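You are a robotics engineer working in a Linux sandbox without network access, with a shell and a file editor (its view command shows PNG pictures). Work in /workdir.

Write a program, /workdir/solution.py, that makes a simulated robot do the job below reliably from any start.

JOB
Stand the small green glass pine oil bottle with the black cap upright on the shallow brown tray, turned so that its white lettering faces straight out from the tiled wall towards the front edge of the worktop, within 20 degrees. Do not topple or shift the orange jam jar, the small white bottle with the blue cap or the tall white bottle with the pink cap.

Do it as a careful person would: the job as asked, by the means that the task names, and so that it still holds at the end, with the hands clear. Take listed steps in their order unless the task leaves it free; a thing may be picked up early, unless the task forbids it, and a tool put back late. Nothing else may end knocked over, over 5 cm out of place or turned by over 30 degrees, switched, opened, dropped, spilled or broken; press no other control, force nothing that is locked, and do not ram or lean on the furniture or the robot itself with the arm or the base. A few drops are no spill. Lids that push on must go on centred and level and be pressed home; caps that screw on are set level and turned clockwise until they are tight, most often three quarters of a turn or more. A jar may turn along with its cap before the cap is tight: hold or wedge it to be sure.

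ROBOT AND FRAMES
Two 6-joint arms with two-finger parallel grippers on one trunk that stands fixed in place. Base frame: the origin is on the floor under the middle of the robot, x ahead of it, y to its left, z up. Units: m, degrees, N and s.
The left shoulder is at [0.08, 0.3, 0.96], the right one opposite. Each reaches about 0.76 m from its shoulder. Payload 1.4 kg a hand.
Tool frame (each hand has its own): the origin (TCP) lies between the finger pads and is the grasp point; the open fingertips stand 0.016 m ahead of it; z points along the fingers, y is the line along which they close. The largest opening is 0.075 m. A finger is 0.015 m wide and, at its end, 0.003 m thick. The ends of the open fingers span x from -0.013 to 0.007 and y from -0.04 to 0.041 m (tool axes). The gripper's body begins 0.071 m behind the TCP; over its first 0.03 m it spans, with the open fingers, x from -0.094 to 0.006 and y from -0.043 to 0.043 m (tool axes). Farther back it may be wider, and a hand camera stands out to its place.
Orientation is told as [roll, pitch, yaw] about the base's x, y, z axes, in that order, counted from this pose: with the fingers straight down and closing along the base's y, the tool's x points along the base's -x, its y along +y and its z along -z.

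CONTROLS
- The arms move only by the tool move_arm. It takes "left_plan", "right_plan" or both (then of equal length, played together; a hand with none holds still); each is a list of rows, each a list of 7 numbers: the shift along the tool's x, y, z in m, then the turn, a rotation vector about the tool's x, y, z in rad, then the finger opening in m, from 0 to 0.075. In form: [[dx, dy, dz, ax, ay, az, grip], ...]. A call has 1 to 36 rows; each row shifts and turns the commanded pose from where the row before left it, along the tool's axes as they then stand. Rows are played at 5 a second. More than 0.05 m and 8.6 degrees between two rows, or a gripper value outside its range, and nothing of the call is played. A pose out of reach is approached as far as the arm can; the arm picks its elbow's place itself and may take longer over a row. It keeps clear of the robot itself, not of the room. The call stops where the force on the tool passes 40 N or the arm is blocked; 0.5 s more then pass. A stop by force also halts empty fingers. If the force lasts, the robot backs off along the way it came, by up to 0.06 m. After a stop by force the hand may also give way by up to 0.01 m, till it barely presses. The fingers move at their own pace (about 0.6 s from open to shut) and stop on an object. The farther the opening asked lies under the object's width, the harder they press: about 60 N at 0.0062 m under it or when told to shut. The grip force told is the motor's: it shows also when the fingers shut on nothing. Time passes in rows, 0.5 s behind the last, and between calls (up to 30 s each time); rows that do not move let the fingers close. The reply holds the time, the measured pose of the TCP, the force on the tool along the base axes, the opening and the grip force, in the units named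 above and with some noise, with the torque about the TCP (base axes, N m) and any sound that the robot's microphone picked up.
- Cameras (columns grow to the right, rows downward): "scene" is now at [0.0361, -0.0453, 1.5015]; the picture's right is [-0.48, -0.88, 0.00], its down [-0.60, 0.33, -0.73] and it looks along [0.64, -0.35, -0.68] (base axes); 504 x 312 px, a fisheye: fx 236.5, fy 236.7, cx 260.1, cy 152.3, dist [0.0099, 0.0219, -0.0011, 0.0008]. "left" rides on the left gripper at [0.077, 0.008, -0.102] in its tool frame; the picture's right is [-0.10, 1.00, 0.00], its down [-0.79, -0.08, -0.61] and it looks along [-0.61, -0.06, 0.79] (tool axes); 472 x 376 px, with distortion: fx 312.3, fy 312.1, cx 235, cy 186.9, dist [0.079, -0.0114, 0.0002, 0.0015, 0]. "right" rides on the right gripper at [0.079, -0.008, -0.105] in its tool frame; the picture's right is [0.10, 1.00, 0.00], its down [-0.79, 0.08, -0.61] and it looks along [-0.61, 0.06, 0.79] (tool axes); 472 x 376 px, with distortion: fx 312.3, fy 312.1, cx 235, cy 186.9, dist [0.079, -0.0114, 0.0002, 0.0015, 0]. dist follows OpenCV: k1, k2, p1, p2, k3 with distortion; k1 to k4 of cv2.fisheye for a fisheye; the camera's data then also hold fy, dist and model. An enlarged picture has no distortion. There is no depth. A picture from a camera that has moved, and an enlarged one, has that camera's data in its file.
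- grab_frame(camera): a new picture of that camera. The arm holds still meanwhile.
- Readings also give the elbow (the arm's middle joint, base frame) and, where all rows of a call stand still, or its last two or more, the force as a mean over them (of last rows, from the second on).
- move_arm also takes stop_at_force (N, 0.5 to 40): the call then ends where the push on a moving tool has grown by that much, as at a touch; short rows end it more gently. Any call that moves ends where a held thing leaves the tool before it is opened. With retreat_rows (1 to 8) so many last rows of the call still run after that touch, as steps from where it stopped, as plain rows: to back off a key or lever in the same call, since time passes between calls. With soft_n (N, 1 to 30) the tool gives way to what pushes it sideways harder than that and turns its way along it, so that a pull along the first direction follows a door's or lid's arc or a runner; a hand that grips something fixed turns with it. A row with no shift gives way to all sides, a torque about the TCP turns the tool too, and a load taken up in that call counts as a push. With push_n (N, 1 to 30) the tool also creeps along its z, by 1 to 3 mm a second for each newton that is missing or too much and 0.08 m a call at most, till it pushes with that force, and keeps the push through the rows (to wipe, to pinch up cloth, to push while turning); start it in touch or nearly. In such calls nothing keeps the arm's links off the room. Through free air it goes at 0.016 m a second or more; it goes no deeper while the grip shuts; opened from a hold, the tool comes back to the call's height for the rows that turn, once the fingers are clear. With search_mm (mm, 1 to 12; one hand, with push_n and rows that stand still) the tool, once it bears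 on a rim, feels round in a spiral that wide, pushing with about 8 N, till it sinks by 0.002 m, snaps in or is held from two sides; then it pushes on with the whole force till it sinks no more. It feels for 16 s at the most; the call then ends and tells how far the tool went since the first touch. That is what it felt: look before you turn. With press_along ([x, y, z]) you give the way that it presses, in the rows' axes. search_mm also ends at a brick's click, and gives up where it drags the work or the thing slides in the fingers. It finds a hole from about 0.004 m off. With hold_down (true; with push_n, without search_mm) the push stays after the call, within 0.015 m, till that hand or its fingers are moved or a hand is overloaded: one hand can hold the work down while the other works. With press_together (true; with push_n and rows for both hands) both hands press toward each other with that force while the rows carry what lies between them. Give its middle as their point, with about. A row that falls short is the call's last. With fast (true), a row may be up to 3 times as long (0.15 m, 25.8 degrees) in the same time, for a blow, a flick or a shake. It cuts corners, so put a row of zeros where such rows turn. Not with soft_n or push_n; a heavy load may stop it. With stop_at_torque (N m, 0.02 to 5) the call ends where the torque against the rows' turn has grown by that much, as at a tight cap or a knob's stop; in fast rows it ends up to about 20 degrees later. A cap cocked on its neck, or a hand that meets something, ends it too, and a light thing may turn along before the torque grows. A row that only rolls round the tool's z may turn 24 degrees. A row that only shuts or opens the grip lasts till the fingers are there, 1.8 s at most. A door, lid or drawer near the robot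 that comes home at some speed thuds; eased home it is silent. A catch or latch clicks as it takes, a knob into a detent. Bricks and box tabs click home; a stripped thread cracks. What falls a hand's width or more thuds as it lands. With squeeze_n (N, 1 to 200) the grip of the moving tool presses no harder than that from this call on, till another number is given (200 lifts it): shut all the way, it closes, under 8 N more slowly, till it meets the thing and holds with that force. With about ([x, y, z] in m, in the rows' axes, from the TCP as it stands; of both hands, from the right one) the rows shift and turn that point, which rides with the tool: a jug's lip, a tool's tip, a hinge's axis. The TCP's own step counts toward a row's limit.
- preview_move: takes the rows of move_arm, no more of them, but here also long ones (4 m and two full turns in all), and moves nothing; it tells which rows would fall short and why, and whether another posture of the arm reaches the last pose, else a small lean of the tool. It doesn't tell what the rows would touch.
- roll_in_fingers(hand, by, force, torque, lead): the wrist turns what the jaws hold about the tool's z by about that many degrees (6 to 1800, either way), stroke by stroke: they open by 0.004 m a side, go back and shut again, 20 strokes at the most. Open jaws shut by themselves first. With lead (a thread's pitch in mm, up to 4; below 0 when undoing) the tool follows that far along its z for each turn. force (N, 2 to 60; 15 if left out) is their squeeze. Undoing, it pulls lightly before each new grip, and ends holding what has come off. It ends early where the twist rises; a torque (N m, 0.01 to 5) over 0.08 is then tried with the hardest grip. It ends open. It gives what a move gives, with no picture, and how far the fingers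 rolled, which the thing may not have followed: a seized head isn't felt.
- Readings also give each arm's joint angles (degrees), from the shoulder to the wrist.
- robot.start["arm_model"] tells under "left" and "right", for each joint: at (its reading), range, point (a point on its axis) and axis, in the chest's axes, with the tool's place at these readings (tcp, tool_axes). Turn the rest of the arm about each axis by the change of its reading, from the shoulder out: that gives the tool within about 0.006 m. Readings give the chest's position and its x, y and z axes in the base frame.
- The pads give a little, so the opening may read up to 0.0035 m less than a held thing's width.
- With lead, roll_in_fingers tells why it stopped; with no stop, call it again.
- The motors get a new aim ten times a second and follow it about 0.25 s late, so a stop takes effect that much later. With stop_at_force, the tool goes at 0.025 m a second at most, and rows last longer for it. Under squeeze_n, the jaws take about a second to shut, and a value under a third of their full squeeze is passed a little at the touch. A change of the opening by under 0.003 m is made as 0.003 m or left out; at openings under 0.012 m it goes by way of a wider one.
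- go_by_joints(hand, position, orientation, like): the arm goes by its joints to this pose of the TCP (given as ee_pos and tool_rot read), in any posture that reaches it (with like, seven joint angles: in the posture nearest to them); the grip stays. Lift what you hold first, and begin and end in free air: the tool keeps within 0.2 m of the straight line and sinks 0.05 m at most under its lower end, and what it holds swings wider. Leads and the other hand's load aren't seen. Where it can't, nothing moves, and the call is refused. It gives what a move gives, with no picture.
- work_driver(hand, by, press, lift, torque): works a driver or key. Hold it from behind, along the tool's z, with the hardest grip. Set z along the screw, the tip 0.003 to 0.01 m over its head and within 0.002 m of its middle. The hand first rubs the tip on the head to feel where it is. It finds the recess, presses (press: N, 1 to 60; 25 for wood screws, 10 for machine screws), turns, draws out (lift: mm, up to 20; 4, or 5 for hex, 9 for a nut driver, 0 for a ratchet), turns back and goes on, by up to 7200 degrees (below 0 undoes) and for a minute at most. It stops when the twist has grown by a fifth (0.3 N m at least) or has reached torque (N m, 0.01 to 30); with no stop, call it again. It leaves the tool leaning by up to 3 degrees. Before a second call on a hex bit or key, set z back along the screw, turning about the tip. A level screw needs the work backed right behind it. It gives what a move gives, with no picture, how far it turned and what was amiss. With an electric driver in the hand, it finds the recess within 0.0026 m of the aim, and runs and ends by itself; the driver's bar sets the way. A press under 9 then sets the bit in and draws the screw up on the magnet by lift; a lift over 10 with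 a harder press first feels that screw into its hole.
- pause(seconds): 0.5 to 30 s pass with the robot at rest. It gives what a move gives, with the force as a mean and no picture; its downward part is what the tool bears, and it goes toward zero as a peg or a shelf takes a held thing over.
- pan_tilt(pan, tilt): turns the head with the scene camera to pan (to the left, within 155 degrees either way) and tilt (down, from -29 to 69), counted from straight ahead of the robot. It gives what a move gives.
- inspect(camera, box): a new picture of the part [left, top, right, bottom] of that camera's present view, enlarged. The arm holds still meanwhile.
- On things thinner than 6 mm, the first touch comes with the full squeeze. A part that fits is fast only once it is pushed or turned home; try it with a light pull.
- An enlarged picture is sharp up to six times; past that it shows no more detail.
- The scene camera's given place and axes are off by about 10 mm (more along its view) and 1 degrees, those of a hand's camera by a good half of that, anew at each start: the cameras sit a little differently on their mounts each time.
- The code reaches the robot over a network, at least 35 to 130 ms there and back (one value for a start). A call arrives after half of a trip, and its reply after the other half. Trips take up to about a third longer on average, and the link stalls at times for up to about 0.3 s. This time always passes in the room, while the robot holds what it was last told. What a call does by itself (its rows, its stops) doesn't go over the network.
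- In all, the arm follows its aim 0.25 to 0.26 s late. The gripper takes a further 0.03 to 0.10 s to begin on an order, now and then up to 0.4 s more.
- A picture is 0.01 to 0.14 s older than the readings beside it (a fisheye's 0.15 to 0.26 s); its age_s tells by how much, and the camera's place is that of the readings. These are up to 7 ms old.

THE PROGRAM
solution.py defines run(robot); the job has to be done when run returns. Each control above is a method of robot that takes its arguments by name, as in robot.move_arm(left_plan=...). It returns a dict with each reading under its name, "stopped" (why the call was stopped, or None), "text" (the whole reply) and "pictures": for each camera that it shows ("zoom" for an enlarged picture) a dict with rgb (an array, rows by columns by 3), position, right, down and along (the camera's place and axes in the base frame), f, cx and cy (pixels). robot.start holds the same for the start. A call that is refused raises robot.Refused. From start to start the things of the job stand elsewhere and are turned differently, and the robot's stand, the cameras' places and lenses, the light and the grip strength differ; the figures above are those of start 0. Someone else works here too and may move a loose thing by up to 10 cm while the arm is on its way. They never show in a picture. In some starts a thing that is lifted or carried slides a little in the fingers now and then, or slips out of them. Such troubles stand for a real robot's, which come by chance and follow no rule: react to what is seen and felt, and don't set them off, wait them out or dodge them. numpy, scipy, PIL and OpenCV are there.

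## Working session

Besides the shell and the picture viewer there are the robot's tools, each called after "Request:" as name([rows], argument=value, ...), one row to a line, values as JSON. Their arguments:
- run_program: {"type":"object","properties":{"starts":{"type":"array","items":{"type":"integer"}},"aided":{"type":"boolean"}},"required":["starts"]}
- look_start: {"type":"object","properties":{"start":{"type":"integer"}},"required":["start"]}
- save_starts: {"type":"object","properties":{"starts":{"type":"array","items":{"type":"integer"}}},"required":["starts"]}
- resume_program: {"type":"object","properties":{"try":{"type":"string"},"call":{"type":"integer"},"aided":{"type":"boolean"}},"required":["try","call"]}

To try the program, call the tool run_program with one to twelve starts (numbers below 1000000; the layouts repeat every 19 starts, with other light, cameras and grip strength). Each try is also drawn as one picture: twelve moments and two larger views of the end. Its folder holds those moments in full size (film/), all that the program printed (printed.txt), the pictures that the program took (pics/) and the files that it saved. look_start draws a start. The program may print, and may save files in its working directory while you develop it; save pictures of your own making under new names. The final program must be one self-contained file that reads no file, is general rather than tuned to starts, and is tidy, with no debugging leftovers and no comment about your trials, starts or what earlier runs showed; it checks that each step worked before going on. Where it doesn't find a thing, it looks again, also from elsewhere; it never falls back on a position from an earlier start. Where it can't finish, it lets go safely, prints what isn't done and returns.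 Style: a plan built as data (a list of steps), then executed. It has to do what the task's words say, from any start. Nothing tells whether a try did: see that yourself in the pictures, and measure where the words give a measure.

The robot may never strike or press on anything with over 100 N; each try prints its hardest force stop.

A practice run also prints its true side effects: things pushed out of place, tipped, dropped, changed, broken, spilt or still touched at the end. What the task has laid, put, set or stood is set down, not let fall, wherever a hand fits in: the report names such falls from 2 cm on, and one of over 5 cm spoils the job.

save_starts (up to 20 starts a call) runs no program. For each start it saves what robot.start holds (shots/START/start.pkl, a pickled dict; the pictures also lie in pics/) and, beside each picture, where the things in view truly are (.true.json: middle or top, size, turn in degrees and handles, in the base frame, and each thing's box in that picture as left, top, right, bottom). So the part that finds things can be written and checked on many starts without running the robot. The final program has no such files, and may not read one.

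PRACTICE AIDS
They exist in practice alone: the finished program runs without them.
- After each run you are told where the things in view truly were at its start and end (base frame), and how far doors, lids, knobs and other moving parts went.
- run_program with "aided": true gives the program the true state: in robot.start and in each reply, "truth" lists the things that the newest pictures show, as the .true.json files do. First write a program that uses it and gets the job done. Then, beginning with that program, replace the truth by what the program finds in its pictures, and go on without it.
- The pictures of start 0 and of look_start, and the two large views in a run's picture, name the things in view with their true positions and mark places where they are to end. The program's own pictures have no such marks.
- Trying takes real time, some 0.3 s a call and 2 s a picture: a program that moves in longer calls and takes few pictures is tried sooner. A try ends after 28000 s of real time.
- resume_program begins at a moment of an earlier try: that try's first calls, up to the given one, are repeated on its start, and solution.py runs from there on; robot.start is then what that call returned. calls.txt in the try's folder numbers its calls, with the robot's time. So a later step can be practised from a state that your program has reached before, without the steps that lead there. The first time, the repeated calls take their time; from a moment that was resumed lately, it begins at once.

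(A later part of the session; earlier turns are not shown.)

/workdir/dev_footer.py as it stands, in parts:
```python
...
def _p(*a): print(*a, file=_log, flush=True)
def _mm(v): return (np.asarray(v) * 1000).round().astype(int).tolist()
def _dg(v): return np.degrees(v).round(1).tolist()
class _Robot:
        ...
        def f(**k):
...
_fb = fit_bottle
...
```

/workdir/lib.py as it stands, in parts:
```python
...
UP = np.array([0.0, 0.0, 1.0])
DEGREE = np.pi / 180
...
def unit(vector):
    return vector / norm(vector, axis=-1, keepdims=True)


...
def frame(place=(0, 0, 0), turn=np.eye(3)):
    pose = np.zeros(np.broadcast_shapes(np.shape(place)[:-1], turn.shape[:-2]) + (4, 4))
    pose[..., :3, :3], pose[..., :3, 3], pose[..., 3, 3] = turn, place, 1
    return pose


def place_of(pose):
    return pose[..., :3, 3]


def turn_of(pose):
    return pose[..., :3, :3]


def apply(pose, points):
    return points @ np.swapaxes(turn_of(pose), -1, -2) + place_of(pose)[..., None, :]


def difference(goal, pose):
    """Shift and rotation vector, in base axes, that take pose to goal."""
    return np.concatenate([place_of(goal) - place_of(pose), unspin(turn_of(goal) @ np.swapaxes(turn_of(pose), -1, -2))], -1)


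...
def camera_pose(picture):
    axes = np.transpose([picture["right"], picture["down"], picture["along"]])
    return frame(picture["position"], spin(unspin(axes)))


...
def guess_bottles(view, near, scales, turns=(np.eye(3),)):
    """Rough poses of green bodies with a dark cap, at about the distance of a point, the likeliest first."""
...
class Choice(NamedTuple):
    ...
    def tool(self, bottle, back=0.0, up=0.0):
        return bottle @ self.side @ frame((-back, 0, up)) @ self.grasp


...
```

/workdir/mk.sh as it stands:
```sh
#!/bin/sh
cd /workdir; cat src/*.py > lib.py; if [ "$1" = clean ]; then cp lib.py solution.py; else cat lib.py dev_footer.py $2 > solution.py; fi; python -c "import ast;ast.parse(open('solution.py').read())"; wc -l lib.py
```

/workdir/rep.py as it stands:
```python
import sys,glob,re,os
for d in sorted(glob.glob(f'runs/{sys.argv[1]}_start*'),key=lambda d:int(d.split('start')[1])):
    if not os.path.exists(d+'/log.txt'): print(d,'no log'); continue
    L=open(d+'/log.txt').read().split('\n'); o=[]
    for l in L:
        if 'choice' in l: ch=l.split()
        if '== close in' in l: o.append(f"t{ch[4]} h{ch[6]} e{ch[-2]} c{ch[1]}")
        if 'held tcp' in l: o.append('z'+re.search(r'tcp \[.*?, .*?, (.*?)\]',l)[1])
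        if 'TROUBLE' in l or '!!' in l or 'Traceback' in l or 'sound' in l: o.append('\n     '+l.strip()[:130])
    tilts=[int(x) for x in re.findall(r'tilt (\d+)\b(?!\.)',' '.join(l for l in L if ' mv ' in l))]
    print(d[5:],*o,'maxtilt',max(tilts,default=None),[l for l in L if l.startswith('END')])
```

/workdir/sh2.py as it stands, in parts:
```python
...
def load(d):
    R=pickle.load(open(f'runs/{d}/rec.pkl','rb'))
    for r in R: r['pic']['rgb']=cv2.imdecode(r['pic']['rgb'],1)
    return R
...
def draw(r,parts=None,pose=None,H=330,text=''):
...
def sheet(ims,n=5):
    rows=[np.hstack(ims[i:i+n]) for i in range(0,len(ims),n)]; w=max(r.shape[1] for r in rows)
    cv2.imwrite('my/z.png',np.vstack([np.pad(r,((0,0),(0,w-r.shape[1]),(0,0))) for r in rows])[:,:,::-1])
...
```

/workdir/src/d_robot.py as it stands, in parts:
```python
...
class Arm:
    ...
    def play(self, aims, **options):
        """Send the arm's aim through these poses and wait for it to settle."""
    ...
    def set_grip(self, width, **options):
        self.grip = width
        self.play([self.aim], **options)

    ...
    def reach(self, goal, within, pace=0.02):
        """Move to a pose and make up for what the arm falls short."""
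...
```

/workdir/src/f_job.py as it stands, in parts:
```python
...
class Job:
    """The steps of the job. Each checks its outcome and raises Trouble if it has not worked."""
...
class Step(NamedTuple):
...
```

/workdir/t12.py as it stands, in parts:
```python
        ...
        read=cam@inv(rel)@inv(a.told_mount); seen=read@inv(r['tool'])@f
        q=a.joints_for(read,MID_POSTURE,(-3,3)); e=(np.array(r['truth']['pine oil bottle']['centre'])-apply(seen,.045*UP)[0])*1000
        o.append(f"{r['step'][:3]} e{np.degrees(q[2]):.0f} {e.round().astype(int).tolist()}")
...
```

```bash
cd /workdir && python rep.py 015; sed -n '1,48p' runs/015_start11/log.txt | cut -c1-300
```

```text
015_start11 t58.0 h5.0 e46.2 c18.6 
     TROUBLE the fingers don't get round the bottle t55.0 h5.0 e42.1 c2.2 
     TROUBLE the left hand stays 0.012 m from where it is sent t58.0 h10.0 e45.5 c3.9 
     TROUBLE the left hand stays 0.023 m from where it is sent t55.0 h3.0 e46.9 c0.5 
     TROUBLE the left hand stays 0.013 m from where it is sent t55.0 h-2.0 e45.1 c1.8 
     TROUBLE the left hand stays 0.022 m from where it is sent t55.0 h3.0 e43.9 c1.4 
     TROUBLE the left hand stays 0.028 m from where it is sent maxtilt 0 ['END 339.3 192 989 B [679, 153, 959] yaw -43.0 tilt 0']
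015_start19 t58.0 h7.0 e60.7 c5.6 z40 z39 z38 z39 z39 z39 maxtilt 3 ['END 85.4 55 216 B [524, -22, 963] yaw -91.0 tilt 0']
015_start20 t58.0 h17.0 e53.2 c14.4 z36 z35 z34 z34 z35 z34 z34 maxtilt 3 ['END 96.4 64 239 B [518, -7, 963] yaw -92.0 tilt 0']
015_start21 t55.0 h15.0 e44.8 c14.3 z38 z37 z38 z37 z37 z37 maxtilt 3 ['END 94.4 61 231 B [524, -8, 963] yaw -89.0 tilt 0']
015_start22 t55.0 h15.0 e53.4 c12.9 z37 z37 z36 z36 z36 z36 z36 maxtilt 3 ['END 87.5 57 222 B [522, -19, 963] yaw -90.0 tilt 0']
015_start23 t55.0 h15.0 e45.3 c13.2 z38 z38 z37 
     !! stopped in row 7 (left hand): the held thing left the tool; the commanded pose is now the measured one [] 
     TROUBLE the left arm was stopped: stopped in row 7 (left hand): the held thing left the tool; the commanded pose is now the measur t55.0 h-25.0 e71.9 c0.2 z38 z38 z39 z39 z39 maxtilt 3 ['END 147.8 93 320 B [526, -29, 963] yaw -89.0 tilt 0']
015_start27 t55.0 h12.0 e45.5 c18.0 z39 z39 z38 z38 z39 z38 z38 maxtilt 2 ['END 98.4 65 244 B [525, -18, 963] yaw -87.0 tilt 0']
015_start28 t61.0 h10.0 e63.9 c17.1 z50 z50 z50 z49 z49 z49 z49 maxtilt 3 ['END 88.5 56 209 B [528, -17, 963] yaw -97.0 tilt 0']
== survey () #0
   pic2 fit ([684, 136, 904], 'lean', [0.2, 0.4], 'dir', -130.0, 0.61, 0.85) 0.2 B [680, 150, 959] yaw -40.0 tilt 0
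   tray [516, -55, 913] 89.8 facing 180.0 {'pile': [620, 225], 'jam ': [702, -108], 'blue': [534, -113], 'pink': [565, -268]} bottle [673, 133, 913] ['the bottle is not on the tray', 'the bottle is not facing out from the wall']
== choose a hand () #5
   choice 16.0 left tilt 58.0 head 15.0 -35.0 goal [516, -25, 917] -180.0 elbow 50.6 1.9
== check the hand camera () #5
   #7 t8.0 mv [315, 302, 1092] err [8, -1, -52] [0.2, -19.8, 0.0] sag [-0.2, 0.0, 0.4, 0.1, -0.1, -0.3] w 0.0749 B [680, 150, 959] yaw -40.0 tilt 0 q [0, -7, 85, 82, 90, 0] aim [313, 303, 1094] read [315, 302, 1092] F [-0.2, -0.4, -2.1]
   #8 t11.2 mv [411, 126, 1137] err [0, 2, -7] [0.8, 1.0, -0.1] sag [0.2, -0.2, -0.3, -0.1, 0.3, 0.1] w 0.0749 B [680, 150, 959] yaw -40.0 tilt 0 q [37, -6, 91, 42, 122, 21] aim [413, 124, 1135] read [411, 126, 1136] F [-0.4, 0.3, -0.8]
   mount [4, 3, 0]
== sight the tray () #9
   #10 t14.7 mv [335, 71, 1144] err [-1, 0, 1] [-0.2, -0.4, -0.0] sag [-0.0, 0.3, -1.0, 0.5, 0.1, 0.0] w 0.0749 B [680, 150, 959] yaw -40.0 tilt 0 q [41, 10, 58, 80, 93, 5] aim [335, 69, 1144] read [335, 71, 1144] F [-2.3, 2.5, -5.3]
   #11 t16.6 mv [337, 70, 1087] err [1, -1, 3] [-0.3, -0.5, 0.3] sag [-0.2, 0.3, -0.3, 0.4, -0.2, -0.3] w 0.0749 B [680, 150, 959] yaw -40.0 tilt 0 q [41, 3, 81, 65, 93, 5] aim [337, 72, 1088] read [337, 70, 1087] F [0.9, -0.6, 1.6]
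   learn [10, -52, 42] [-8.1, -2.5, 2.2] left ([2, 3, 3], [-0.4, -0.4, 1.1]) dq [0.1, -1.4, -2.0, -2.4, -2.1, 2.9] [-1, -7, -1] q 0.63
== choose the side () #12
   choice 16.0 left tilt 58.0 head 15.0 -35.0 goal [516, -25, 917] -180.0 elbow 54.0 1.5
== hover before the bottle (0.15, 0.04) #12
   #13 t20.0 mv [335, 41, 1140] err [0, 1, -3] [0.4, 0.3, 0.0] sag [-0.1, 0.5, -1.1, 0.5, -0.3, -0.1] w 0.058 B [680, 150, 959] yaw -40.0 tilt 0 q [41, 7, 67, 74, 93, 5] aim [339, 68, 1120] read [338, 70, 1120] F [-2.1, 2.8, -4.8]
   #14 t24.0 mv [532, 95, 1146] err [1, 0, 3] [-0.2, 0.1, -0.3] sag [0.0, -0.5, 1.4, -0.9, 0.2, 0.0] w 0.058 B [680, 150, 959] yaw -40.0 tilt 0 q [31, 33, 40, 65, 130, 25] aim [533, 124, 1121] read [532, 122, 1126] F [2.9, -2.2, 4.2]
   #15 t26.6 mv [529, 97, 991] err [-2, 2, -4] [0.2, -0.1, -0.1] sag [0.0, 0.0, -0.2, 0.2, 0.1, 0.3] w 0.058 B [680, 150, 959] yaw -40.0 tilt 0 q [31, 22, 93, 22, 131, 25] aim [521, 134, 964] read [520, 132, 969] F [-0.2, -0.6, 0.9]
   pic6 fit ([700, 118, 905], 'lean', [-1.6, -0.1], 'dir', -134.0, 0.62, 0.8) 0.5 B [680, 150, 959] yaw -40.0 tilt 0
   learn [-26, 15, 8] [-0.1, 1.6, -0.0] left ([-7, -1, 2], [-1.0, 1.5, -1.8]) dq [-0.9, -1.8, -1.0, -3.9, -1.7, 1.9] [-15, -19, 10] q 0.62
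== choose the grasp () #16
   choice 18.6 left tilt 58.0 head 5.0 -45.0 goal [516, -35, 917] 180.0 elbow 46.2 3.9
== close in (0.085, 0.02) #17
   #18 t31.1 mv [598, 127, 973] err [0, 0, 1] [-0.2, 0.1, 0.1] sag [0.1, 0.0, -0.0, -0.1, 0.2, 0.0] w 0.058 B [680, 150, 959] yaw -40.0 tilt 0 q [21, 35, 81, 14, 113, 11] aim [610, 148, 939] read [607, 149, 941] F [-4.4, 1.7, -0.5]
   pic8 fit ([683, 135, 916], 'lean', [1.9, -0.1], 'dir', -132.0, 0.62, 0.77) 1.1 B [680, 150, 959] yaw -40.0 tilt 0
   learn [-10, -2, -3] [-0.1, -1.9, 0.0] left ([-3, -1, -1], [-0.1, -1.6, -0.9]) dq [-0.5, -1.6, -0.9, -4.6, -0.4, 2.3] [-18, -19, 11] q 0.62
== line up (0.045, 0.005) #19
   #20 t33.6 mv [635, 129, 961] err [-1, -1, 1] [-0.1, 0.1, 0.3] sag [-0.1, 0.1, 0.2, -0.5, -0.1, -0.3] w 0.058 B [680, 150, 959] yaw -40.0 tilt 0 q [19, 45, 66, 19, 110, 9] aim [652, 154, 926] read [651, 152, 931] F [-6.2, 1.8, -0.5]
   pic9 fit ([678, 134, 917], 'lean', [1.6, -0.1], 'dir', -130.0, 0.61, 0.6) 0.3 B [680, 150, 959] yaw -40.0 tilt 0
   learn [-4, -1, -3] [-0.1, -1.6, 0.0] left ([-2, -1, -2], [-0.1, -1.3, -0.4]) dq [-0.2, -1.3, -1.4, -5.0, 0.1, 2.6] [-20, -19, 10] q 0.61
== bring the fingers round the bottle () #21
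   #22 t37.0 mv [681, 134, 957] err [2, 0, 1] [0.2, -0.4, -0.3] sag [0.0, -0.3, 0.9, -0.3, 0.0, 0.1] w 0.058 B [680, 150, 959] yaw -40.0 tilt 0 q [17, 61, 38, 31, 108, 7] aim [700, 157, 923] read [701, 156, 929] F [7.2, -2.7, 2.3]
   pic10 fit ([668, 136, 897], 'lean', [4.1, -0.9], 'dir', -129.9, 0.61, 0.69) 0.4 B [680, 150, 959] yaw -40.0 tilt 0
   learn [5, -3, 16] [-0.9, -4.1, 0.0] left ([3, -1, 9], [-0.5, -4.5, -0.2]) dq [-1.1, -3.5, 0.9, -4.1, -0.4, 1.9] [-18, -23, 9] q 0.61
   #24 t39.5 mv [675, 135, 960] err [-1, 0, 14] [-0.6, -1.9, 0.2] sag [-0.0, 2.2, -1.9, 1.8, -0.0, -0.1] w 0.058 B [680, 150, 959] yaw -40.0 tilt 0 q [17, 55, 51, 21, 108, 7] aim [692, 159, 913] read [693, 158, 924] F [-14.7, 5.2, -2.6]
   #25 t41.3 mv [676, 134, 950] err [0, 0, 5] [0.1, 0.8, -0.0] sag [-0.0, 1.4, 1.3, -1.2, 0.0, -0.2] w 0.058 B [680, 150, 959] yaw -40.0 tilt 0 q [17, 58, 46, 26, 108, 7] aim [691, 160, 891] read [693, 158, 915] F [0.7, -0.4, 5.6]
   #26 t42.7 mv [675, 135, 953] err [-1, 1, 7] [-0.2, -0.4, 0.0] sag [-0.0, 2.4, 0.7, -1.2, 0.1, -0.2] w 0.058 B [680, 150, 959] yaw -40.0 tilt 0 q [17, 56, 49, 23, 108, 7] aim [692, 160, 894] read [692, 159, 918] F [-4.4, 0.7, 5.1]
   #27 t44.3 mv [675, 134, 952] err [-1, 0, 6] [0.0, 0.1, -0.2] sag [-0.1, 2.5, 1.2, -2.3, 0.2, -0.2] w 0.058 B [680, 150, 959] yaw -40.0 tilt 0 q [17, 57, 48, 24, 108, 7] aim [693, 159, 880] read [692, 158, 917] F [-1.5, 0.8, 9.7]
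   pic11 fit ([683, 131, 922], 'lean', [-2.1, 0.6], 'dir', -130.0, 0.64, 0.0) 0.2 B [680, 150, 959] yaw -40.0 tilt 0
   learn [-9, 2, -8] [0.6, 2.1, -0.0] left ([-8, 1, -6], [0.4, 2.4, -0.0]) dq [-0.9, -3.1, 0.4, -4.4, -0.1, 1.9] [-20, -22, 8] q 0.64
   #29 t46.4 mv [686, 130, 929] err [4, -2, -32] [0.7, 1.9, -0.3] sag [-0.0, -1.4, 2.5, -1.8, 0.3, 0.2] w 0.058 B [680, 150, 959] yaw -40.0 tilt 0 q [17, 66, 35, 31, 108, 7] aim [703, 155, 892] read [704, 154, 896] F [13.6, -5.3, 4.1]
   #30 t48.6 mv [680, 134, 954] err [-3, 1, -7] [0.2, 0.4, 0.2] sag [-0.0, -0.3, -0.8, 0.0, 0.0, 0.1] w 0.058 B [680, 150, 959] yaw -40.0 tilt 0 q [17, 61, 39, 30, 108, 7] aim [699, 157, 932] read [699, 156, 920] F [7.9, -2.0, -0.7]
   #31 t50.2 mv [684, 132, 961] err [1, -1, 1] [-0.1, 0.0, -0.2] sag [-0.0, -1.0, 0.7, -0.8, 0.2, 0.1] w 0.058 B [680, 150, 959] yaw -40.0 tilt 0 q [17, 63, 34, 32, 108, 7] aim [704, 154, 932] read [703, 154, 927] F [9.6, -2.9, 1.7]
   pic12 fit ([689, 129, 926], 'lean', [-0.2, 0.5], 'dir', -128.0, 0.65, 0.58) 0.4 B [680, 150, 959] yaw -40.0 tilt 0
   learn [-16, 5, -13] [0.5, 0.2, -0.0] left ([-11, 3, -9], [0.3, 0.5, -0.4]) dq [-0.7, -2.1, -2.2, -3.5, 0.3, 2.1] [-23, -22, 3] q 0.65
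   TROUBLE the fingers don't get round the bottle
== recover () #32
```

```bash
cd /workdir && cat t12.py; cat > t17.py <<'E'
from sh2 import *
import re
d=sys.argv[1]; R=load(d); L=open(f'runs/{d}/log.txt').read().split('\n')
last=None
for l in L:
    if ' mv ' in l: last=l
    m=re.match(r'\s+pic(\d+) fit',l)
    if m and R[int(m[1])]['cam']!='scene':
        r=R[int(m[1])]; f=r['fits'][0][2]
        if not f: continue
        b=camera_pose(r['pic'])@inv(r['pose'])@f[0]
        c=apply(b,0.04*UP)[0]-np.array(r['truth']['pine oil bottle']['centre'])+[0,0,.005]
        print(m[1],r['step'][:9],'off',(c*1000).round(),'lean',np.degrees(b[:2,2]).round(1),last[last.index(' q '):])
E
python t17.py 015_start11
```

```text
from sh2 import *
import glob,re
np.set_printoptions(suppress=True,linewidth=200)
for d in sorted(sum([glob.glob(f'runs/{p}_start*') for p in sys.argv[1:]],[])):
    n=int(d.split('start')[1]); R=load(d[5:])
    class Rb: start=pickle.load(open(f'shots/{n%19}/start.pkl','rb'))
    a=Arm(Rb,'left'); m=re.search(r'mount \[(.*)\]',open(d+'/log.txt').read()); mo=np.array(eval(m[1]))/1000
    mount=frame(place_of(a.told_mount)+mo,turn_of(a.told_mount)); o=[]
    for r in R:
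        if r['cam']!='left' or not r['fits'] or not r['fits'][0][2]: continue
        if r['step']=='lower' and o and 'low' in o[-1]: break
        f=r['fits'][0][2][0]; cam=camera_pose(r['pic']); rel=inv(r['tool']@mount)@r['pose']  # virtual camera in the real camera
        read=cam@inv(rel)@inv(a.told_mount); seen=read@inv(r['tool'])@f
        q=a.joints_for(read,MID_POSTURE,(-3,3)); e=(np.array(r['truth']['pine oil bottle']['centre'])-apply(seen,.045*UP)[0])*1000
        o.append(f"{r['step'][:3]} e{np.degrees(q[2]):.0f} {e.round().astype(int).tolist()}")
        if r['step']=='lower': break
    print(n,*o[:12],sep=' | ')
6 hover bef off [  9.   7. -38.] lean [ 3.1 -8. ]  q [31, 22, 93, 22, 131, 25] aim [521, 134, 964] read [520, 132, 969] F [-0.2, -0.6, 0.9]
8 close in off [ 15.   3. -33.] lean [ 7.  -6.2]  q [21, 35, 81, 14, 113, 11] aim [610, 148, 939] read [607, 149, 941] F [-4.4, 1.7, -0.5]
9 line up off [ 17.   2. -28.] lean [ 7.1 -5.9]  q [19, 45, 66, 19, 110, 9] aim [652, 154, 926] read [651, 152, 931] F [-6.2, 1.8, -0.5]
10 bring the off [ 12.   6. -40.] lean [ 9.8 -6.6]  q [17, 61, 38, 31, 108, 7] aim [700, 157, 923] read [701, 156, 929] F [7.2, -2.7, 2.3]
11 bring the off [ 22.   0. -25.] lean [ 3.4 -5.1]  q [17, 57, 48, 24, 108, 7] aim [693, 159, 880] read [692, 158, 917] F [-1.5, 0.8, 9.7]
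12 bring the off [ 31.  -3. -19.] lean [ 5.6 -5.2]  q [17, 63, 34, 32, 108, 7] aim [704, 154, 932] read [703, 154, 927] F [9.6, -2.9, 1.7]
18 hover bef off [  6.   5. -42.] lean [ 0.4 -7.1]  q [27, 17, 101, 17, 118, 15] aim [513, 148, 956] read [512, 146, 962] F [-0.4, -0.1, 1.3]
20 close in off [ 16.   2. -33.] lean [ 4.3 -5.5]  q [20, 36, 79, 19, 111, 10] aim [606, 155, 933] read [603, 154, 935] F [-5.5, 2.7, -1.4]
21 line up off [ 19.   1. -27.] lean [ 4.4 -6.2]  q [18, 48, 61, 24, 108, 8] aim [650, 155, 913] read [654, 155, 924] F [-1.7, -0.2, 0.9]
27 hover bef off [  6.   7. -39.] lean [ 1.1 -7.6]  q [29, 20, 95, 22, 123, 20] aim [520, 140, 965] read [520, 138, 970] F [0.7, -0.2, 1.9]
29 close in off [ 16.   4. -33.] lean [ 5.4 -6.7]  q [23, 36, 80, 17, 117, 14] aim [608, 146, 941] read [604, 146, 941] F [-5.1, 2.2, -0.3]
30 line up off [ 17.   4. -27.] lean [ 6.8 -6.1]  q [20, 47, 61, 22, 115, 12] aim [655, 152, 930] read [656, 150, 938] F [-4.1, 1.5, 0.2]
31 bring the off [ 34.  -3. -18.] lean [ 6.8 -5.7]  q [17, 62, 34, 34, 112, 10] aim [701, 158, 942] read [700, 157, 938] F [-6.3, 2.0, -1.2]
37 hover bef off [  5.   5. -44.] lean [ 0.2 -6.7]  q [25, 15, 103, 14, 115, 12] aim [515, 159, 956] read [515, 158, 962] F [-1.0, -2.1, 1.7]
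39 close in off [ 17.   1. -34.] lean [ 3.7 -5.3]  q [20, 34, 82, 16, 109, 8] aim [603, 159, 931] read [600, 159, 933] F [-5.0, 0.4, -0.4]
40 line up off [ 16.   2. -27.] lean [ 7.1 -5.6]  q [17, 46, 63, 22, 106, 7] aim [655, 159, 925] read [655, 158, 931] F [-4.6, 0.8, 0.1]
46 hover bef off [  3.   5. -42.] lean [ 0.2 -6.3]  q [24, 18, 99, 18, 113, 13] aim [521, 162, 957] read [522, 157, 964] F [-0.3, -0.7, 2.3]
48 close in off [ 15.   1. -35.] lean [ 4.3 -4.7]  q [18, 33, 83, 17, 103, 5] aim [602, 168, 934] read [598, 167, 935] F [-5.2, -0.3, -0.8]
49 line up off [ 17.   1. -28.] lean [ 4.8 -4.6]  q [16, 46, 63, 23, 101, 4] aim [655, 163, 926] read [654, 160, 931] F [-4.0, 0.6, -0.2]
50 bring the off [ 40.  -7. -17.] lean [ 4.3 -4.2]  q [15, 64, 29, 38, 100, 3] aim [699, 161, 927] read [700, 159, 927] F [7.5, -1.6, 1.2]
56 hover bef off [  6.   7. -41.] lean [ 2.7 -7.1]  q [27, 18, 98, 19, 121, 18] aim [519, 150, 963] read [519, 148, 969] F [0.0, -0.9, 2.0]
58 close in off [ 13.   3. -34.] lean [ 7.5 -5.8]  q [20, 35, 81, 18, 109, 9] aim [604, 159, 934] read [602, 158, 936] F [-3.8, 1.1, -0.5]
59 line up off [ 19.   2. -27.] lean [ 4.5 -6. ]  q [17, 46, 64, 22, 106, 7] aim [652, 161, 924] read [651, 158, 928] F [-5.1, 1.0, -1.2]
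60 bring the off [ 40.  -5. -18.] lean [ 3.7 -4.6]  q [16, 64, 30, 38, 104, 6] aim [695, 163, 914] read [698, 160, 923] F [4.4, -1.1, 2.5]
```

```bash
cd /workdir && python sh2.py 015_start11:9,10,11,12,31,49,50,60 015_start19:9,10; grep -n 'pic31\|pic50\|pic60' -B3 runs/015_start11/log.txt | cut -c1-290
```

```text
127-   #85 t148.7 mv [683, 133, 980] err [3, -1, 24] [-1.2, -3.5, 0.2] sag [-0.1, 0.7, -0.7, 1.2, -0.2, -0.1] w 0.058 B [680, 150, 959] yaw -40.0 tilt 0 q [17, 60, 35, 31, 112, 10] aim [702, 156, 951] read [703, 155, 952] F [1.1, -0.4, 0.4]
128-   #86 t150.7 mv [677, 134, 945] err [-2, 0, -10] [0.6, 1.9, -0.3] sag [-0.1, -1.8, 2.5, -2.1, -0.0, 0.0] w 0.058 B [680, 150, 959] yaw -40.0 tilt 0 q [17, 66, 28, 38, 112, 10] aim [697, 159, 919] read [697, 157, 920] F [2.0, 0.1, 1.6]
129-   #87 t152.3 mv [679, 135, 965] err [0, 1, 9] [-0.2, -1.0, 0.2] sag [-0.1, -0.4, 1.3, -1.2, -0.3, -0.0] w 0.058 B [680, 151, 959] yaw -40.0 tilt 0 q [17, 62, 34, 34, 112, 10] aim [701, 158, 942] read [700, 157, 938] F [-6.3, 2.0, -1.2]
130:   pic31 fit ([691, 129, 921], 'lean', [0.7, 0.0], 'dir', -128.0, 0.65, 0.6) 0.4 B [680, 151, 959] yaw -40.0 tilt 0
--
215-   #144 t257.4 mv [682, 137, 982] err [3, 1, 30] [-1.0, -4.6, 0.2] sag [-0.1, 0.6, -0.5, 0.9, -0.3, -0.1] w 0.058 B [679, 153, 959] yaw -43.0 tilt 0 q [15, 60, 34, 34, 100, 3] aim [704, 158, 956] read [704, 158, 954] F [5.7, -2.1, 0.4]
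216-   #145 t259.7 mv [674, 137, 946] err [-5, 0, -5] [-0.1, 0.2, -0.3] sag [-0.1, 1.7, -2.5, 1.9, -0.0, -0.1] w 0.058 B [679, 153, 959] yaw -43.0 tilt 0 q [15, 62, 35, 36, 99, 3] aim [694, 159, 913] read [694, 158, 920] F [-13.2, 3.9, -2.3]
217-   #146 t261.3 mv [679, 138, 953] err [0, 1, 1] [0.0, -0.7, 0.2] sag [-0.1, 0.3, 0.3, 0.6, -0.3, -0.1] w 0.058 B [679, 153, 959] yaw -43.0 tilt 0 q [15, 64, 29, 38, 100, 3] aim [699, 161, 927] read [700, 159, 927] F [7.5, -1.6, 1.2]
218:   pic50 fit ([697, 130, 923], 'lean', [-2.2, 0.4], 'dir', -132.0, 0.62, 0.56) 0.3 B [679, 153, 959] yaw -43.0 tilt 0
--
261-   #175 t313.5 mv [676, 137, 921] err [-5, 0, -32] [0.9, 2.8, -0.1] sag [-0.2, -2.5, 2.0, -2.2, -0.3, -0.3] w 0.058 B [679, 153, 959] yaw -43.0 tilt 0 q [16, 67, 30, 38, 105, 6] aim [701, 163, 921] read [695, 161, 895] F [15.4, -5.0, 0.6]
262-   #176 t315.7 mv [683, 137, 976] err [2, 0, 24] [-1.0, -4.0, -0.0] sag [-0.2, 0.2, 0.1, 0.6, -0.3, -0.3] w 0.058 B [679, 153, 959] yaw -43.0 tilt 0 q [16, 61, 34, 34, 104, 6] aim [704, 161, 951] read [704, 158, 948] F [-1.8, 0.1, -1.2]
263-   #177 t317.7 mv [678, 138, 950] err [-3, 1, -2] [0.1, 0.1, -0.3] sag [-0.2, -0.8, 2.0, -1.0, -0.1, -0.2] w 0.058 B [679, 153, 959] yaw -43.0 tilt 0 q [16, 64, 30, 38, 104, 6] aim [695, 163, 914] read [698, 160, 923] F [4.4, -1.1, 2.5]
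264:   pic60 fit ([698, 131, 922], 'lean', [-2.1, 0.6], 'dir', -130.0, 0.55, 0.51) 0.3 B [679, 153, 959] yaw -43.0 tilt 0
```

View /workdir/my/z.png

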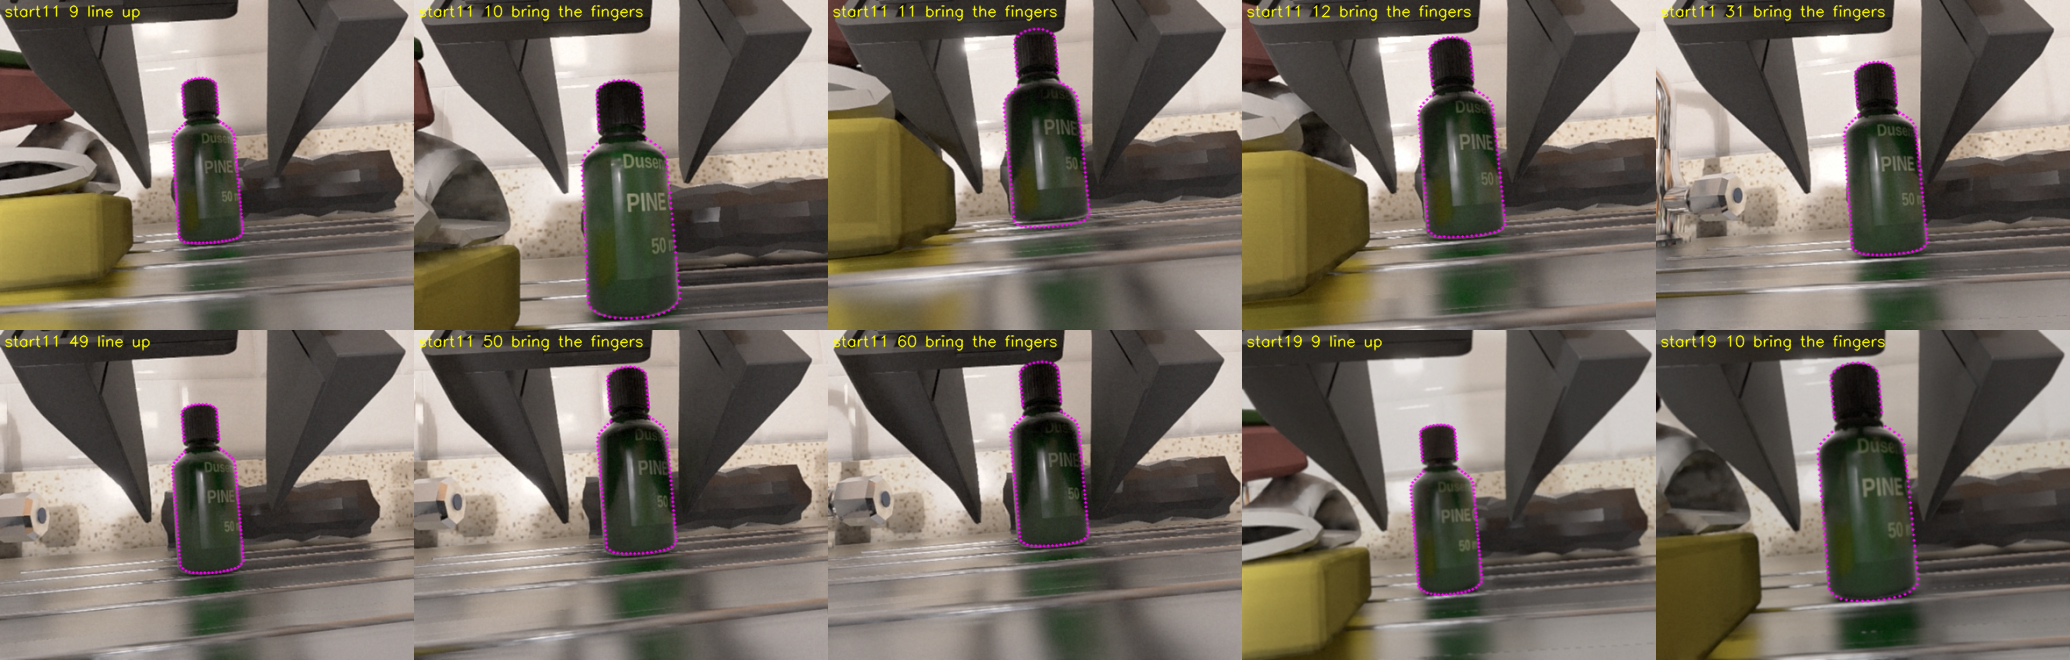

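```bash
cd /workdir && cat > x_exp.py <<'E'
ROUNDS = 1
def experiment(job):
    arm = job.arm; arm.set_grip(0.075)
    arm.reach(job.choice.tool(job.bottle, 0.045, 0.03), 0.004)
    way = unit(arm.read[:3, 2] * [1, 1, 0])
    def look(tag):
        v = arm.camera.look(); mid = apply(job.bottle, 0.045 * UP)[0]
        f = _fb(v, [job.bottle, *guess_bottles(v, mid, (0.8, 0.9, 1, 1.1, 1.25), (turn_of(job.bottle),))[:1]], 0.02, 0.07)
        r = _S["last"]
        if f is None: _p("X", tag, None); return
        b = arm.read @ inv(arm.tool) @ f.pose
        _p("X", tag, "off", _mm(apply(b, .045 * UP)[0] - _S["truth"]["pine oil bottle"]["centre"]), "lean", _dg(b[:2, 2]), "read-aim", _mm(difference(arm.read, arm.aim)[:3]), _dg(difference(arm.read, arm.aim)[3:]), "q", r["left_joint angles"], "myq", _dg(arm.joints[1:4]), "F", r["left_force"], "T", r["left_torque"], "el", r["left_elbow"], "read", _mm(place_of(arm.read)))
    look("start"); n = 0
    while arm.joints[2] > 24 * DEGREE and n < 12:
        arm.play([frame(0.006 * way) @ arm.aim]); n += 1; look("out")
    for _ in range(n):
        arm.play([frame(-0.006 * way) @ arm.aim]); look("back")
PLAN = PLAN[:8] + [Step("experiment", experiment)]
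Job.recover = lambda job: None
E
./mk.sh dev x_exp.py
```

```text
1052 lib.py
```

Request:
run_program(starts=[11], aided=true)

```text
start 11: the program ran to its end; ended at 74 s after 69 calls; force stops 0; side effects: none; picture: runs/016_start11/film.png
truly, at the start (base frame, m): pine oil bottle middle [0.68, 0.15, 0.959], turned -40.0 degrees; finds tray middle [0.52, -0.04, 0.921], turned -90.0 degrees; ink remover bottle middle [0.54, -0.1, 0.968], turned -90.0 degrees; preserve jar middle [0.701, -0.093, 0.966], turned -60.0 degrees; silk wash bottle middle [0.584, -0.261, 1.005], turned 165.0 degrees; scouring sponge middle [0.628, 0.249, 0.987]; sponge middle [0.625, 0.24, 0.928]; dish cloth middle [0.641, 0.249, 0.953], its own corners [[0.64, 0.297, 0.946], [0.634, 0.291, 0.947], [0.569, 0.276, 0.941], [0.585, 0.281, 0.95]], 38% lying open; room light switch middle [0.245, -0.79, 1.174], turned to 10.0 degrees (shut -10.0, open 10.0); lid middle [0.68, 0.15, 0.997], turned -40.0 degrees; second filling valve middle [0.408, -0.672, 1.368], turned to -0.0 degrees (shut 0.0, open 90.0); tap spout middle [0.731, 0.436, 1.105], turned to -37.0 degrees (shut -37.0, open 20.0)
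truly, at the end (base frame, m): finds tray middle [0.52, -0.04, 0.921], turned -90.0 degrees; ink remover bottle middle [0.54, -0.1, 0.968], turned -90.0 degrees; preserve jar middle [0.701, -0.093, 0.966], turned -60.0 degrees; silk wash bottle middle [0.584, -0.261, 1.005], turned 165.0 degrees; dish cloth middle [0.642, 0.254, 0.952], its own corners [[0.643, 0.301, 0.946], [0.637, 0.296, 0.948], [0.571, 0.284, 0.94], [0.587, 0.288, 0.95]], 36% lying open; sponge middle [0.626, 0.244, 0.928]; scouring sponge middle [0.635, 0.257, 0.988]; bin bag roll middle [0.795, 0.085, 0.943], turned -93.0 degrees; cold tap middle [0.805, 0.32, 0.957], turned to 0.0 degrees (shut 0.0, open 90.0); tap spout middle [0.731, 0.436, 1.105], turned to -37.0 degrees (shut -37.0, open 20.0); hot tap middle [0.805, 0.44, 0.957], turned to -0.0 degrees (shut 0.0, open 90.0); sink plug middle [0.802, 0.469, 0.927], turned -90.0 degrees; second filling valve middle [0.408, -0.672, 1.368], turned to -0.0 degrees (shut 0.0, open 90.0)
truly, parts that move: room light switch turns from -10 (shut) to 10 (open) degrees: 10 at the start, 10 to 10 on the way, 10 at the end; second filling valve turns from 0 (shut) to 90 (open) degrees: -0 at the start, -0 to -0 on the way, -0 at the end; tap spout turns from -37 (shut) to 20 (open) degrees: -37 at the start, -37 to -37 on the way, -37 at the end; cold tap turns from 0 (shut) to 90 (open) degrees: 0 at the start, 0 to 0 on the way, 0 at the end; hot tap turns from 0 (shut) to 90 (open) degrees: -0 at the start, -0 to -0 on the way, -0 at the end
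Could not look round: the bottle is not to be seen.
Not done: could not look round: the bottle is not to be seen.
```

```bash
cd /workdir && grep '^X\|TROUBLE\|!!' runs/016_start11/log.txt
```

```text
X start off [9, 8, -31] lean [5.9, -5.7] read-aim [0, -2, 8] [-0.3, -1.0, 0.1] q [18.6, 44.7, 0.0, 60.5, 24.2, 109.4, 8.2] myq [44.7, 60.6, 24.1] F [-0.5, 0.1, 1.1] T [0.03, -0.02, 0.01] el [0.2551, 0.2342, 1.1477] read [654, 152, 960]
X out off [10, 8, -30] lean [6.3, -5.7] read-aim [-2, -1, 3] [-0.1, -0.4, 0.3] q [18.3, 46.5, 0.0, 58.1, 25.5, 109.3, 8.2] myq [46.4, 58.2, 25.4] F [-5.3, 1.2, -0.9] T [0.01, -0.04, 0.02] el [0.2611, 0.234, 1.1421] read [658, 154, 955]
X out off [11, 8, -29] lean [6.5, -5.7] read-aim [-2, -2, 6] [-0.3, -0.6, 0.3] q [18.0, 48.1, 0.0, 55.0, 26.7, 109.1, 8.2] myq [48.0, 55.1, 26.6] F [-7.1, 1.8, -1.3] T [-0.02, -0.04, 0.04] el [0.2659, 0.2332, 1.136] read [665, 154, 957]
X out off [12, 7, -28] lean [6.6, -5.6] read-aim [-1, -2, 5] [-0.3, -0.6, 0.3] q [17.8, 50.1, 0.0, 51.4, 28.2, 108.9, 8.0] myq [50.0, 51.6, 28.0] F [-6.1, 0.9, -0.9] T [-0.03, -0.04, 0.05] el [0.2718, 0.2321, 1.1289] read [671, 155, 957]
X out off [14, 7, -26] lean [7.9, -5.7] read-aim [-2, -2, 6] [-0.3, -0.6, 0.4] q [17.6, 51.9, 0.0, 48.0, 29.7, 108.8, 7.9] myq [51.9, 48.1, 29.7] F [-3.8, 1.1, 0.5] T [-0.02, -0.02, 0.06] el [0.2771, 0.2309, 1.1228] read [676, 155, 957]
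X out off [14, 7, -26] lean [6.8, -5.6] read-aim [0, -2, 8] [-0.4, -0.8, 0.4] q [17.2, 54.6, 0.0, 42.8, 32.0, 108.5, 7.7] myq [54.5, 42.9, 31.9] F [5.0, -2.2, 2.4] T [0.0, 0.01, 0.04] el [0.2852, 0.23, 1.113] read [684, 156, 959]
X out off [19, 5, -25] lean [7.6, -5.6] read-aim [0, -2, 1] [-0.1, 0.1, 0.4] q [17.0, 58.5, 0.0, 36.4, 35.3, 108.3, 7.6] myq [58.3, 36.9, 35.0] F [8.1, -3.0, 2.7] T [0.02, 0.07, 0.07] el [0.2941, 0.228, 1.098] read [690, 156, 952]
X out off [13, 8, -48] lean [10.7, -6.7] read-aim [-3, -1, -17] [0.5, 2.2, 0.4] q [16.8, 63.5, 0.0, 29.7, 39.2, 108.1, 7.4] myq [63.2, 30.3, 38.9] F [13.7, -5.2, 2.4] T [0.06, 0.12, 0.05] el [0.305, 0.2259, 1.078] read [693, 158, 934]
X out off [17, 6, -54] lean [12.4, -6.9] read-aim [-6, -1, -27] [0.8, 3.4, 0.3] q [16.6, 68.4, 0.0, 21.5, 43.6, 107.9, 7.3] myq [68.5, 21.5, 43.6] F [10.0, -3.0, -1.4] T [0.03, 0.12, 0.07] el [0.3138, 0.2241, 1.0569] read [696, 158, 924]
X back off [39, -1, -32] lean [8.0, -5.9] read-aim [2, -2, 14] [-0.8, -2.0, 0.3] q [16.7, 59.4, 0.0, 33.0, 35.5, 107.9, 7.3] myq [59.5, 32.8, 35.7] F [-15.2, 3.8, -3.2] T [-0.07, -0.11, -0.02] el [0.2969, 0.229, 1.0939] read [698, 156, 966]
X back off [43, -6, 18] lean [-1.0, -3.1] read-aim [7, -3, 27] [-1.6, -4.4, 0.1] q [16.8, 55.4, 0.0, 39.4, 30.7, 107.9, 7.3] myq [55.2, 39.6, 30.6] F [-13.4, 3.9, -1.6] T [0.03, -0.06, -0.02] el [0.2869, 0.2309, 1.1099] read [697, 155, 978]
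X back off [20, 1, -22] lean [5.4, -4.9] read-aim [-1, 1, 3] [-0.3, -0.3, 0.0] q [16.9, 54.0, 0.0, 44.6, 31.1, 108.0, 7.3] myq [54.0, 44.6, 31.1] F [-12.1, 4.1, -3.4] T [-0.03, -0.04, -0.03] el [0.2832, 0.2318, 1.1152] read [683, 159, 955]
X back off [15, 3, -27] lean [5.8, -5.1] read-aim [-1, 2, -3] [-0.1, 0.2, 0.0] q [17.0, 52.4, 0.0, 48.7, 29.1, 108.0, 7.3] myq [52.5, 48.7, 29.1] F [-4.5, 1.9, -0.9] T [0.0, -0.04, -0.04] el [0.279, 0.233, 1.1209] read [678, 159, 948]
X back off [13, 3, -28] lean [6.0, -5.3] read-aim [1, 1, -8] [0.0, 0.6, -0.0] q [17.4, 51.6, 0.0, 51.0, 28.1, 108.2, 7.5] myq [51.7, 50.9, 28.3] F [3.3, -0.8, -0.5] T [0.01, -0.04, -0.05] el [0.2761, 0.2319, 1.1239] read [673, 157, 944]
X back off [14, 3, -28] lean [5.8, -5.3] read-aim [1, 0, -7] [0.1, 0.7, -0.1] q [17.7, 49.9, 0.0, 53.8, 27.3, 108.5, 7.7] myq [49.9, 53.8, 27.2] F [8.4, -3.8, 0.8] T [-0.02, 0.03, -0.05] el [0.271, 0.233, 1.13] read [667, 156, 944]
X back off [11, 4, -30] lean [5.2, -5.3] read-aim [1, 0, -8] [0.2, 0.9, -0.1] q [17.9, 48.4, 0.0, 56.5, 26.4, 108.7, 7.8] myq [48.4, 56.5, 26.3] F [7.0, -2.0, 1.0] T [-0.02, 0.06, -0.04] el [0.2672, 0.2329, 1.135] read [661, 156, 944]
X back off [13, 3, -30] lean [5.9, -5.3] read-aim [1, 0, -8] [0.2, 0.9, -0.1] q [18.2, 46.8, 0.0, 59.3, 25.3, 108.9, 8.0] myq [46.7, 59.4, 25.1] F [5.2, -2.1, 0.3] T [0.03, 0.04, -0.07] el [0.262, 0.234, 1.1407] read [655, 155, 944]
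   TROUBLE the bottle is not to be seen
```

```bash
cd /workdir && cat > t18.py <<'E'
from sh2 import *
import glob
for d in sorted(glob.glob('runs/015_start*')):
    R=load(d[5:]); o=[]
    for k,r in enumerate(R):
        if r['cam']!='scene' and r['step'].startswith('bring') and r['fits'] and r['fits'][0][2]:
            f=r['fits'][0][2][0]; e=apply(inv(f),place_of(r['pose']))[0]; t=inv(f)@r['tool']
            o.append(f"{k}: cam h {e[2]*1000:.0f} tilt {np.degrees(np.arccos(-t[2,2])):.0f}/{np.degrees(np.arccos(-r['tool'][2,2])):.0f} tcp h {t[2,3]*1000:.0f}")
    print(d[-7:],*o,sep=' | ')
E
python t18.py; sed -n '/== carry/,/== choose a hand/p' runs/015_start23/log.txt | head -32 | cut -c1-200
```

```text
start11 | 10: cam h 35 tilt 62/58 tcp h 61 | 11: cam h 20 tilt 56/58 tcp h 31 | 12: cam h 19 tilt 58/58 tcp h 35 | 31: cam h 24 tilt 60/59 tcp h 43 | 50: cam h 26 tilt 53/56 tcp h 31 | 60: cam h 25 tilt 53/55 tcp h 29
start19 | 10: cam h 31 tilt 56/58 tcp h 39
start20 | 10: cam h 34 tilt 53/57 tcp h 35 | 11: cam h 36 tilt 53/58 tcp h 37
start21 | 10: cam h 36 tilt 55/55 tcp h 37 | 11: cam h 35 tilt 54/55 tcp h 34 | 12: cam h 34 tilt 56/55 tcp h 39
start22 | 10: cam h 40 tilt 53/55 tcp h 37
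start23 | 10: cam h 36 tilt 53/55 tcp h 39 | 24: cam h 41 tilt 51/55 tcp h 38
start27 | 10: cam h 43 tilt 51/55 tcp h 37 | 11: cam h 41 tilt 52/55 tcp h 36 | 12: cam h 42 tilt 52/55 tcp h 38
start28 | 10: cam h 32 tilt 61/61 tcp h 49
== carry the bottle over the tray and turn it () #30
   #32 t50.2 mv [606, 107, 1001] err [0, 0, -3] [0.2, 0.2, 0.1] sag [-0.1, -1.1, -0.0, -1.1, 0.2, -0.1] w 0.0358 B [624, 110, 987] yaw -48.0 tilt 1 q [24, 40, 63, 26, 114, 19] aim [628, 104, 1002] rea
   pic14 fit ([603, 107, 964], 'lean', [0.6, -0.1], 'dir', -136.3, 0.53, 0.76) 0.5 B [624, 110, 987] yaw -48.0 tilt 1
   pic14 fit ([603, 107, 965], 'lean', [0.0, -0.1], 'dir', -134.3, 0.53, 0.76) 0.4 B [624, 110, 987] yaw -48.0 tilt 1
   held tcp [3, 0, 37] turn [0.2, 0.6, -0.4] foot 29 w 0.0358
   !! stopped in row 7 (left hand): the held thing left the tool; the commanded pose is now the measured one []
   #34 t53.6 mv [582, 76, 1015] err [63, 67, 10] [-0.9, -1.8, 21.2] sag [0.0, 0.0, 0.0, 0.0, 0.0, 0.0] w 0.021 B [608, 77, 959] yaw -50.0 tilt 0 q [27, 33, 73, 19, 109, 14] aim [601, 75, 998] read [60
   TROUBLE the left arm was stopped: stopped in row 7 (left hand): the held thing left the tool; the commanded pose is now the measured one
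== recover () #34
   #35 t55.2 mv [585, 75, 1015] err [3, -1, 4] [-0.5, -0.9, 0.0] sag [0.0, 0.1, 0.1, 0.8, 0.0, -0.0] w 0.021 B [611, 76, 959] yaw -50.0 tilt 1 q [27, 33, 74, 17, 109, 14] aim [601, 75, 991] read [604,
   #36 t56.7 mv [586, 74, 1015] err [2, -1, 4] [-0.3, -0.7, -0.0] sag [0.0, 0.2, 0.2, 1.3, 0.0, 0.0] w 0.021 B [613, 75, 959] yaw -50.0 tilt 2 q [27, 33, 74, 16, 109, 14] aim [601, 76, 987] read [605,
   #37 t58.3 mv [588, 74, 1015] err [1, -1, 4] [-0.4, -0.7, 0.0] sag [0.0, 0.5, 0.1, 1.9, 0.0, -0.0] w 0.021 B [615, 74, 959] yaw -50.0 tilt 3 q [27, 33, 75, 14, 109, 14] aim [601, 76, 983] read [607,
   #38 t59.8 mv [589, 73, 1015] err [1, -1, 4] [-0.2, -0.7, 0.1] sag [-0.0, 0.6, 0.3, 2.4, -0.1, -0.0] w 0.021 B [617, 73, 959] yaw -50.0 tilt 3 q [27, 33, 76, 13, 109, 14] aim [601, 76, 979] read [60
   #40 t63.8 mv [520, 81, 1030] err [-7, 3, -16] [1.6, 3.4, -0.3] sag [0.1, -0.2, 0.2, -0.4, 0.3, 0.0] w 0.058 B [620, 72, 959] yaw -50.0 tilt 0 q [30, 21, 88, 19, 111, 16] aim [536, 82, 1016] read [5
   #41 t66.1 mv [519, 82, 1167] err [-1, 0, 2] [-0.3, -0.6, -0.1] sag [0.1, 0.8, -1.4, 0.8, 0.3, 0.2] w 0.058 B [620, 72, 959] yaw -50.0 tilt 0 q [30, 29, 43, 55, 111, 16] aim [540, 79, 1146] read [53
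   #42 t70.1 mv [291, 297, 1112] err [8, 1, -53] [0.8, -20.0, 0.1] sag [0.1, 0.2, 0.1, -0.2, -0.1, 0.3] w 0.058 B [620, 72, 959] yaw -50.0 tilt 0 q [0, -7, 84, 83, 90, 0] aim [313, 302, 1094] read [31
   #43 t72.2 mv [282, 294, 1038] err [0, -1, -12] [-0.1, -3.1, 0.0] sag [-0.0, -0.0, -0.1, -0.1, 0.1, 0.2] w 0.058 B [620, 72, 959] yaw -50.0 tilt 0 q [0, 1, 93, 82, 89, 0] aim [305, 299, 1017] read [
== survey () #43
   pic17 fit ([607, 74, 927], 'lean', [-0.7, 0.4], 'dir', -140.0, 0.67, 0.87) 0.1 B [620, 72, 959] yaw -50.0 tilt 0
   tray [502, -39, 936] 90.6 facing 180.5 {'pile': [603, 244], 'jam ': [617, -67], 'blue': [522, -98], 'pink': [534, -278]} bottle [599, 73, 936] ['the bottle is not on the tray', 'the bottle is not f
== choose a hand () #48
== carry the bottle over the tray and turn it () #69
   #71 t116.2 mv [520, -10, 1014] err [-2, 0, 7] [-0.1, -0.5, 0.0] sag [0.0, -0.1, -0.3, -1.6, -0.2, -0.1] w 0.0358 B [538, -8, 998] yaw -80.0 tilt 0 q [28, 33, 72, 23, 68, -16] aim [543, -20, 999] re
   pic28 fit ([519, -10, 975], 'lean', [-0.4, 0.2], 'dir', -167.2, 0.53, 0.69) 0.6 B [538, -8, 998] yaw -80.0 tilt 0
   pic28 fit ([516, -6, 976], 'lean', [0.2, 0.2], 'dir', -171.2, 0.52, 0.64) 0.5 B [538, -8, 998] yaw -80.0 tilt 0
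   held tcp [1, 1, 39] turn [0.1, 0.2, -0.2] foot 35 w 0.0358
   #73 t119.2 mv [505, -30, 1009] err [1, 0, 1] [-0.3, -0.2, 0.2] sag [0.1, -0.1, -0.4, -1.1, -0.2, -0.3] w 0.0358 B [523, -27, 993] yaw -88.0 tilt 0 q [30, 35, 70, 26, 63, -21] aim [527, -40, 993] re
   pic29 fit ([504, -29, 970], 'lean', [-0.2, 0.3], 'dir', -171.3, 0.53, 0.66) 0.6 B [523, -27, 993] yaw -88.0 tilt 0
   pic29 fit ([504, -29, 971], 'lean', [-1.3, 3.0], 'dir', -173.3, 0.55, 0.63) 0.6 B [523, -27, 993] yaw -88.0 tilt 0
   held tcp [2, 1, 39] turn [0.1, 0.2, -0.2] foot 31 w 0.0358
== lower () #74
   #76 t122.0 mv [504, -29, 994] err [0, 1, 1] [-0.0, -0.3, 0.1] sag [0.2, 0.1, -0.7, -1.0, -0.2, -0.1] w 0.0358 B [522, -27, 978] yaw -89.0 tilt 0 q [30, 35, 74, 23, 63, -21] aim [527, -39, 973] read
```

```bash
cd /workdir && cat > t19.py <<'E'
from sh2 import *
ims=[]
for d in ('015_start19','015_start20','015_start23','015_start28'):
    R=load(d); seen=set()
    for k,r in enumerate(R):
        if r['cam']=='scene' and r['step']!='survey' and r['step'] not in seen:
            seen.add(r['step']); ims.append(draw(r,H=420,text=f"{d[-7:]} {k} {r['step'][:12]}"))
sheet(ims,6)
E
python t19.py
```

```text
(no output)
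```

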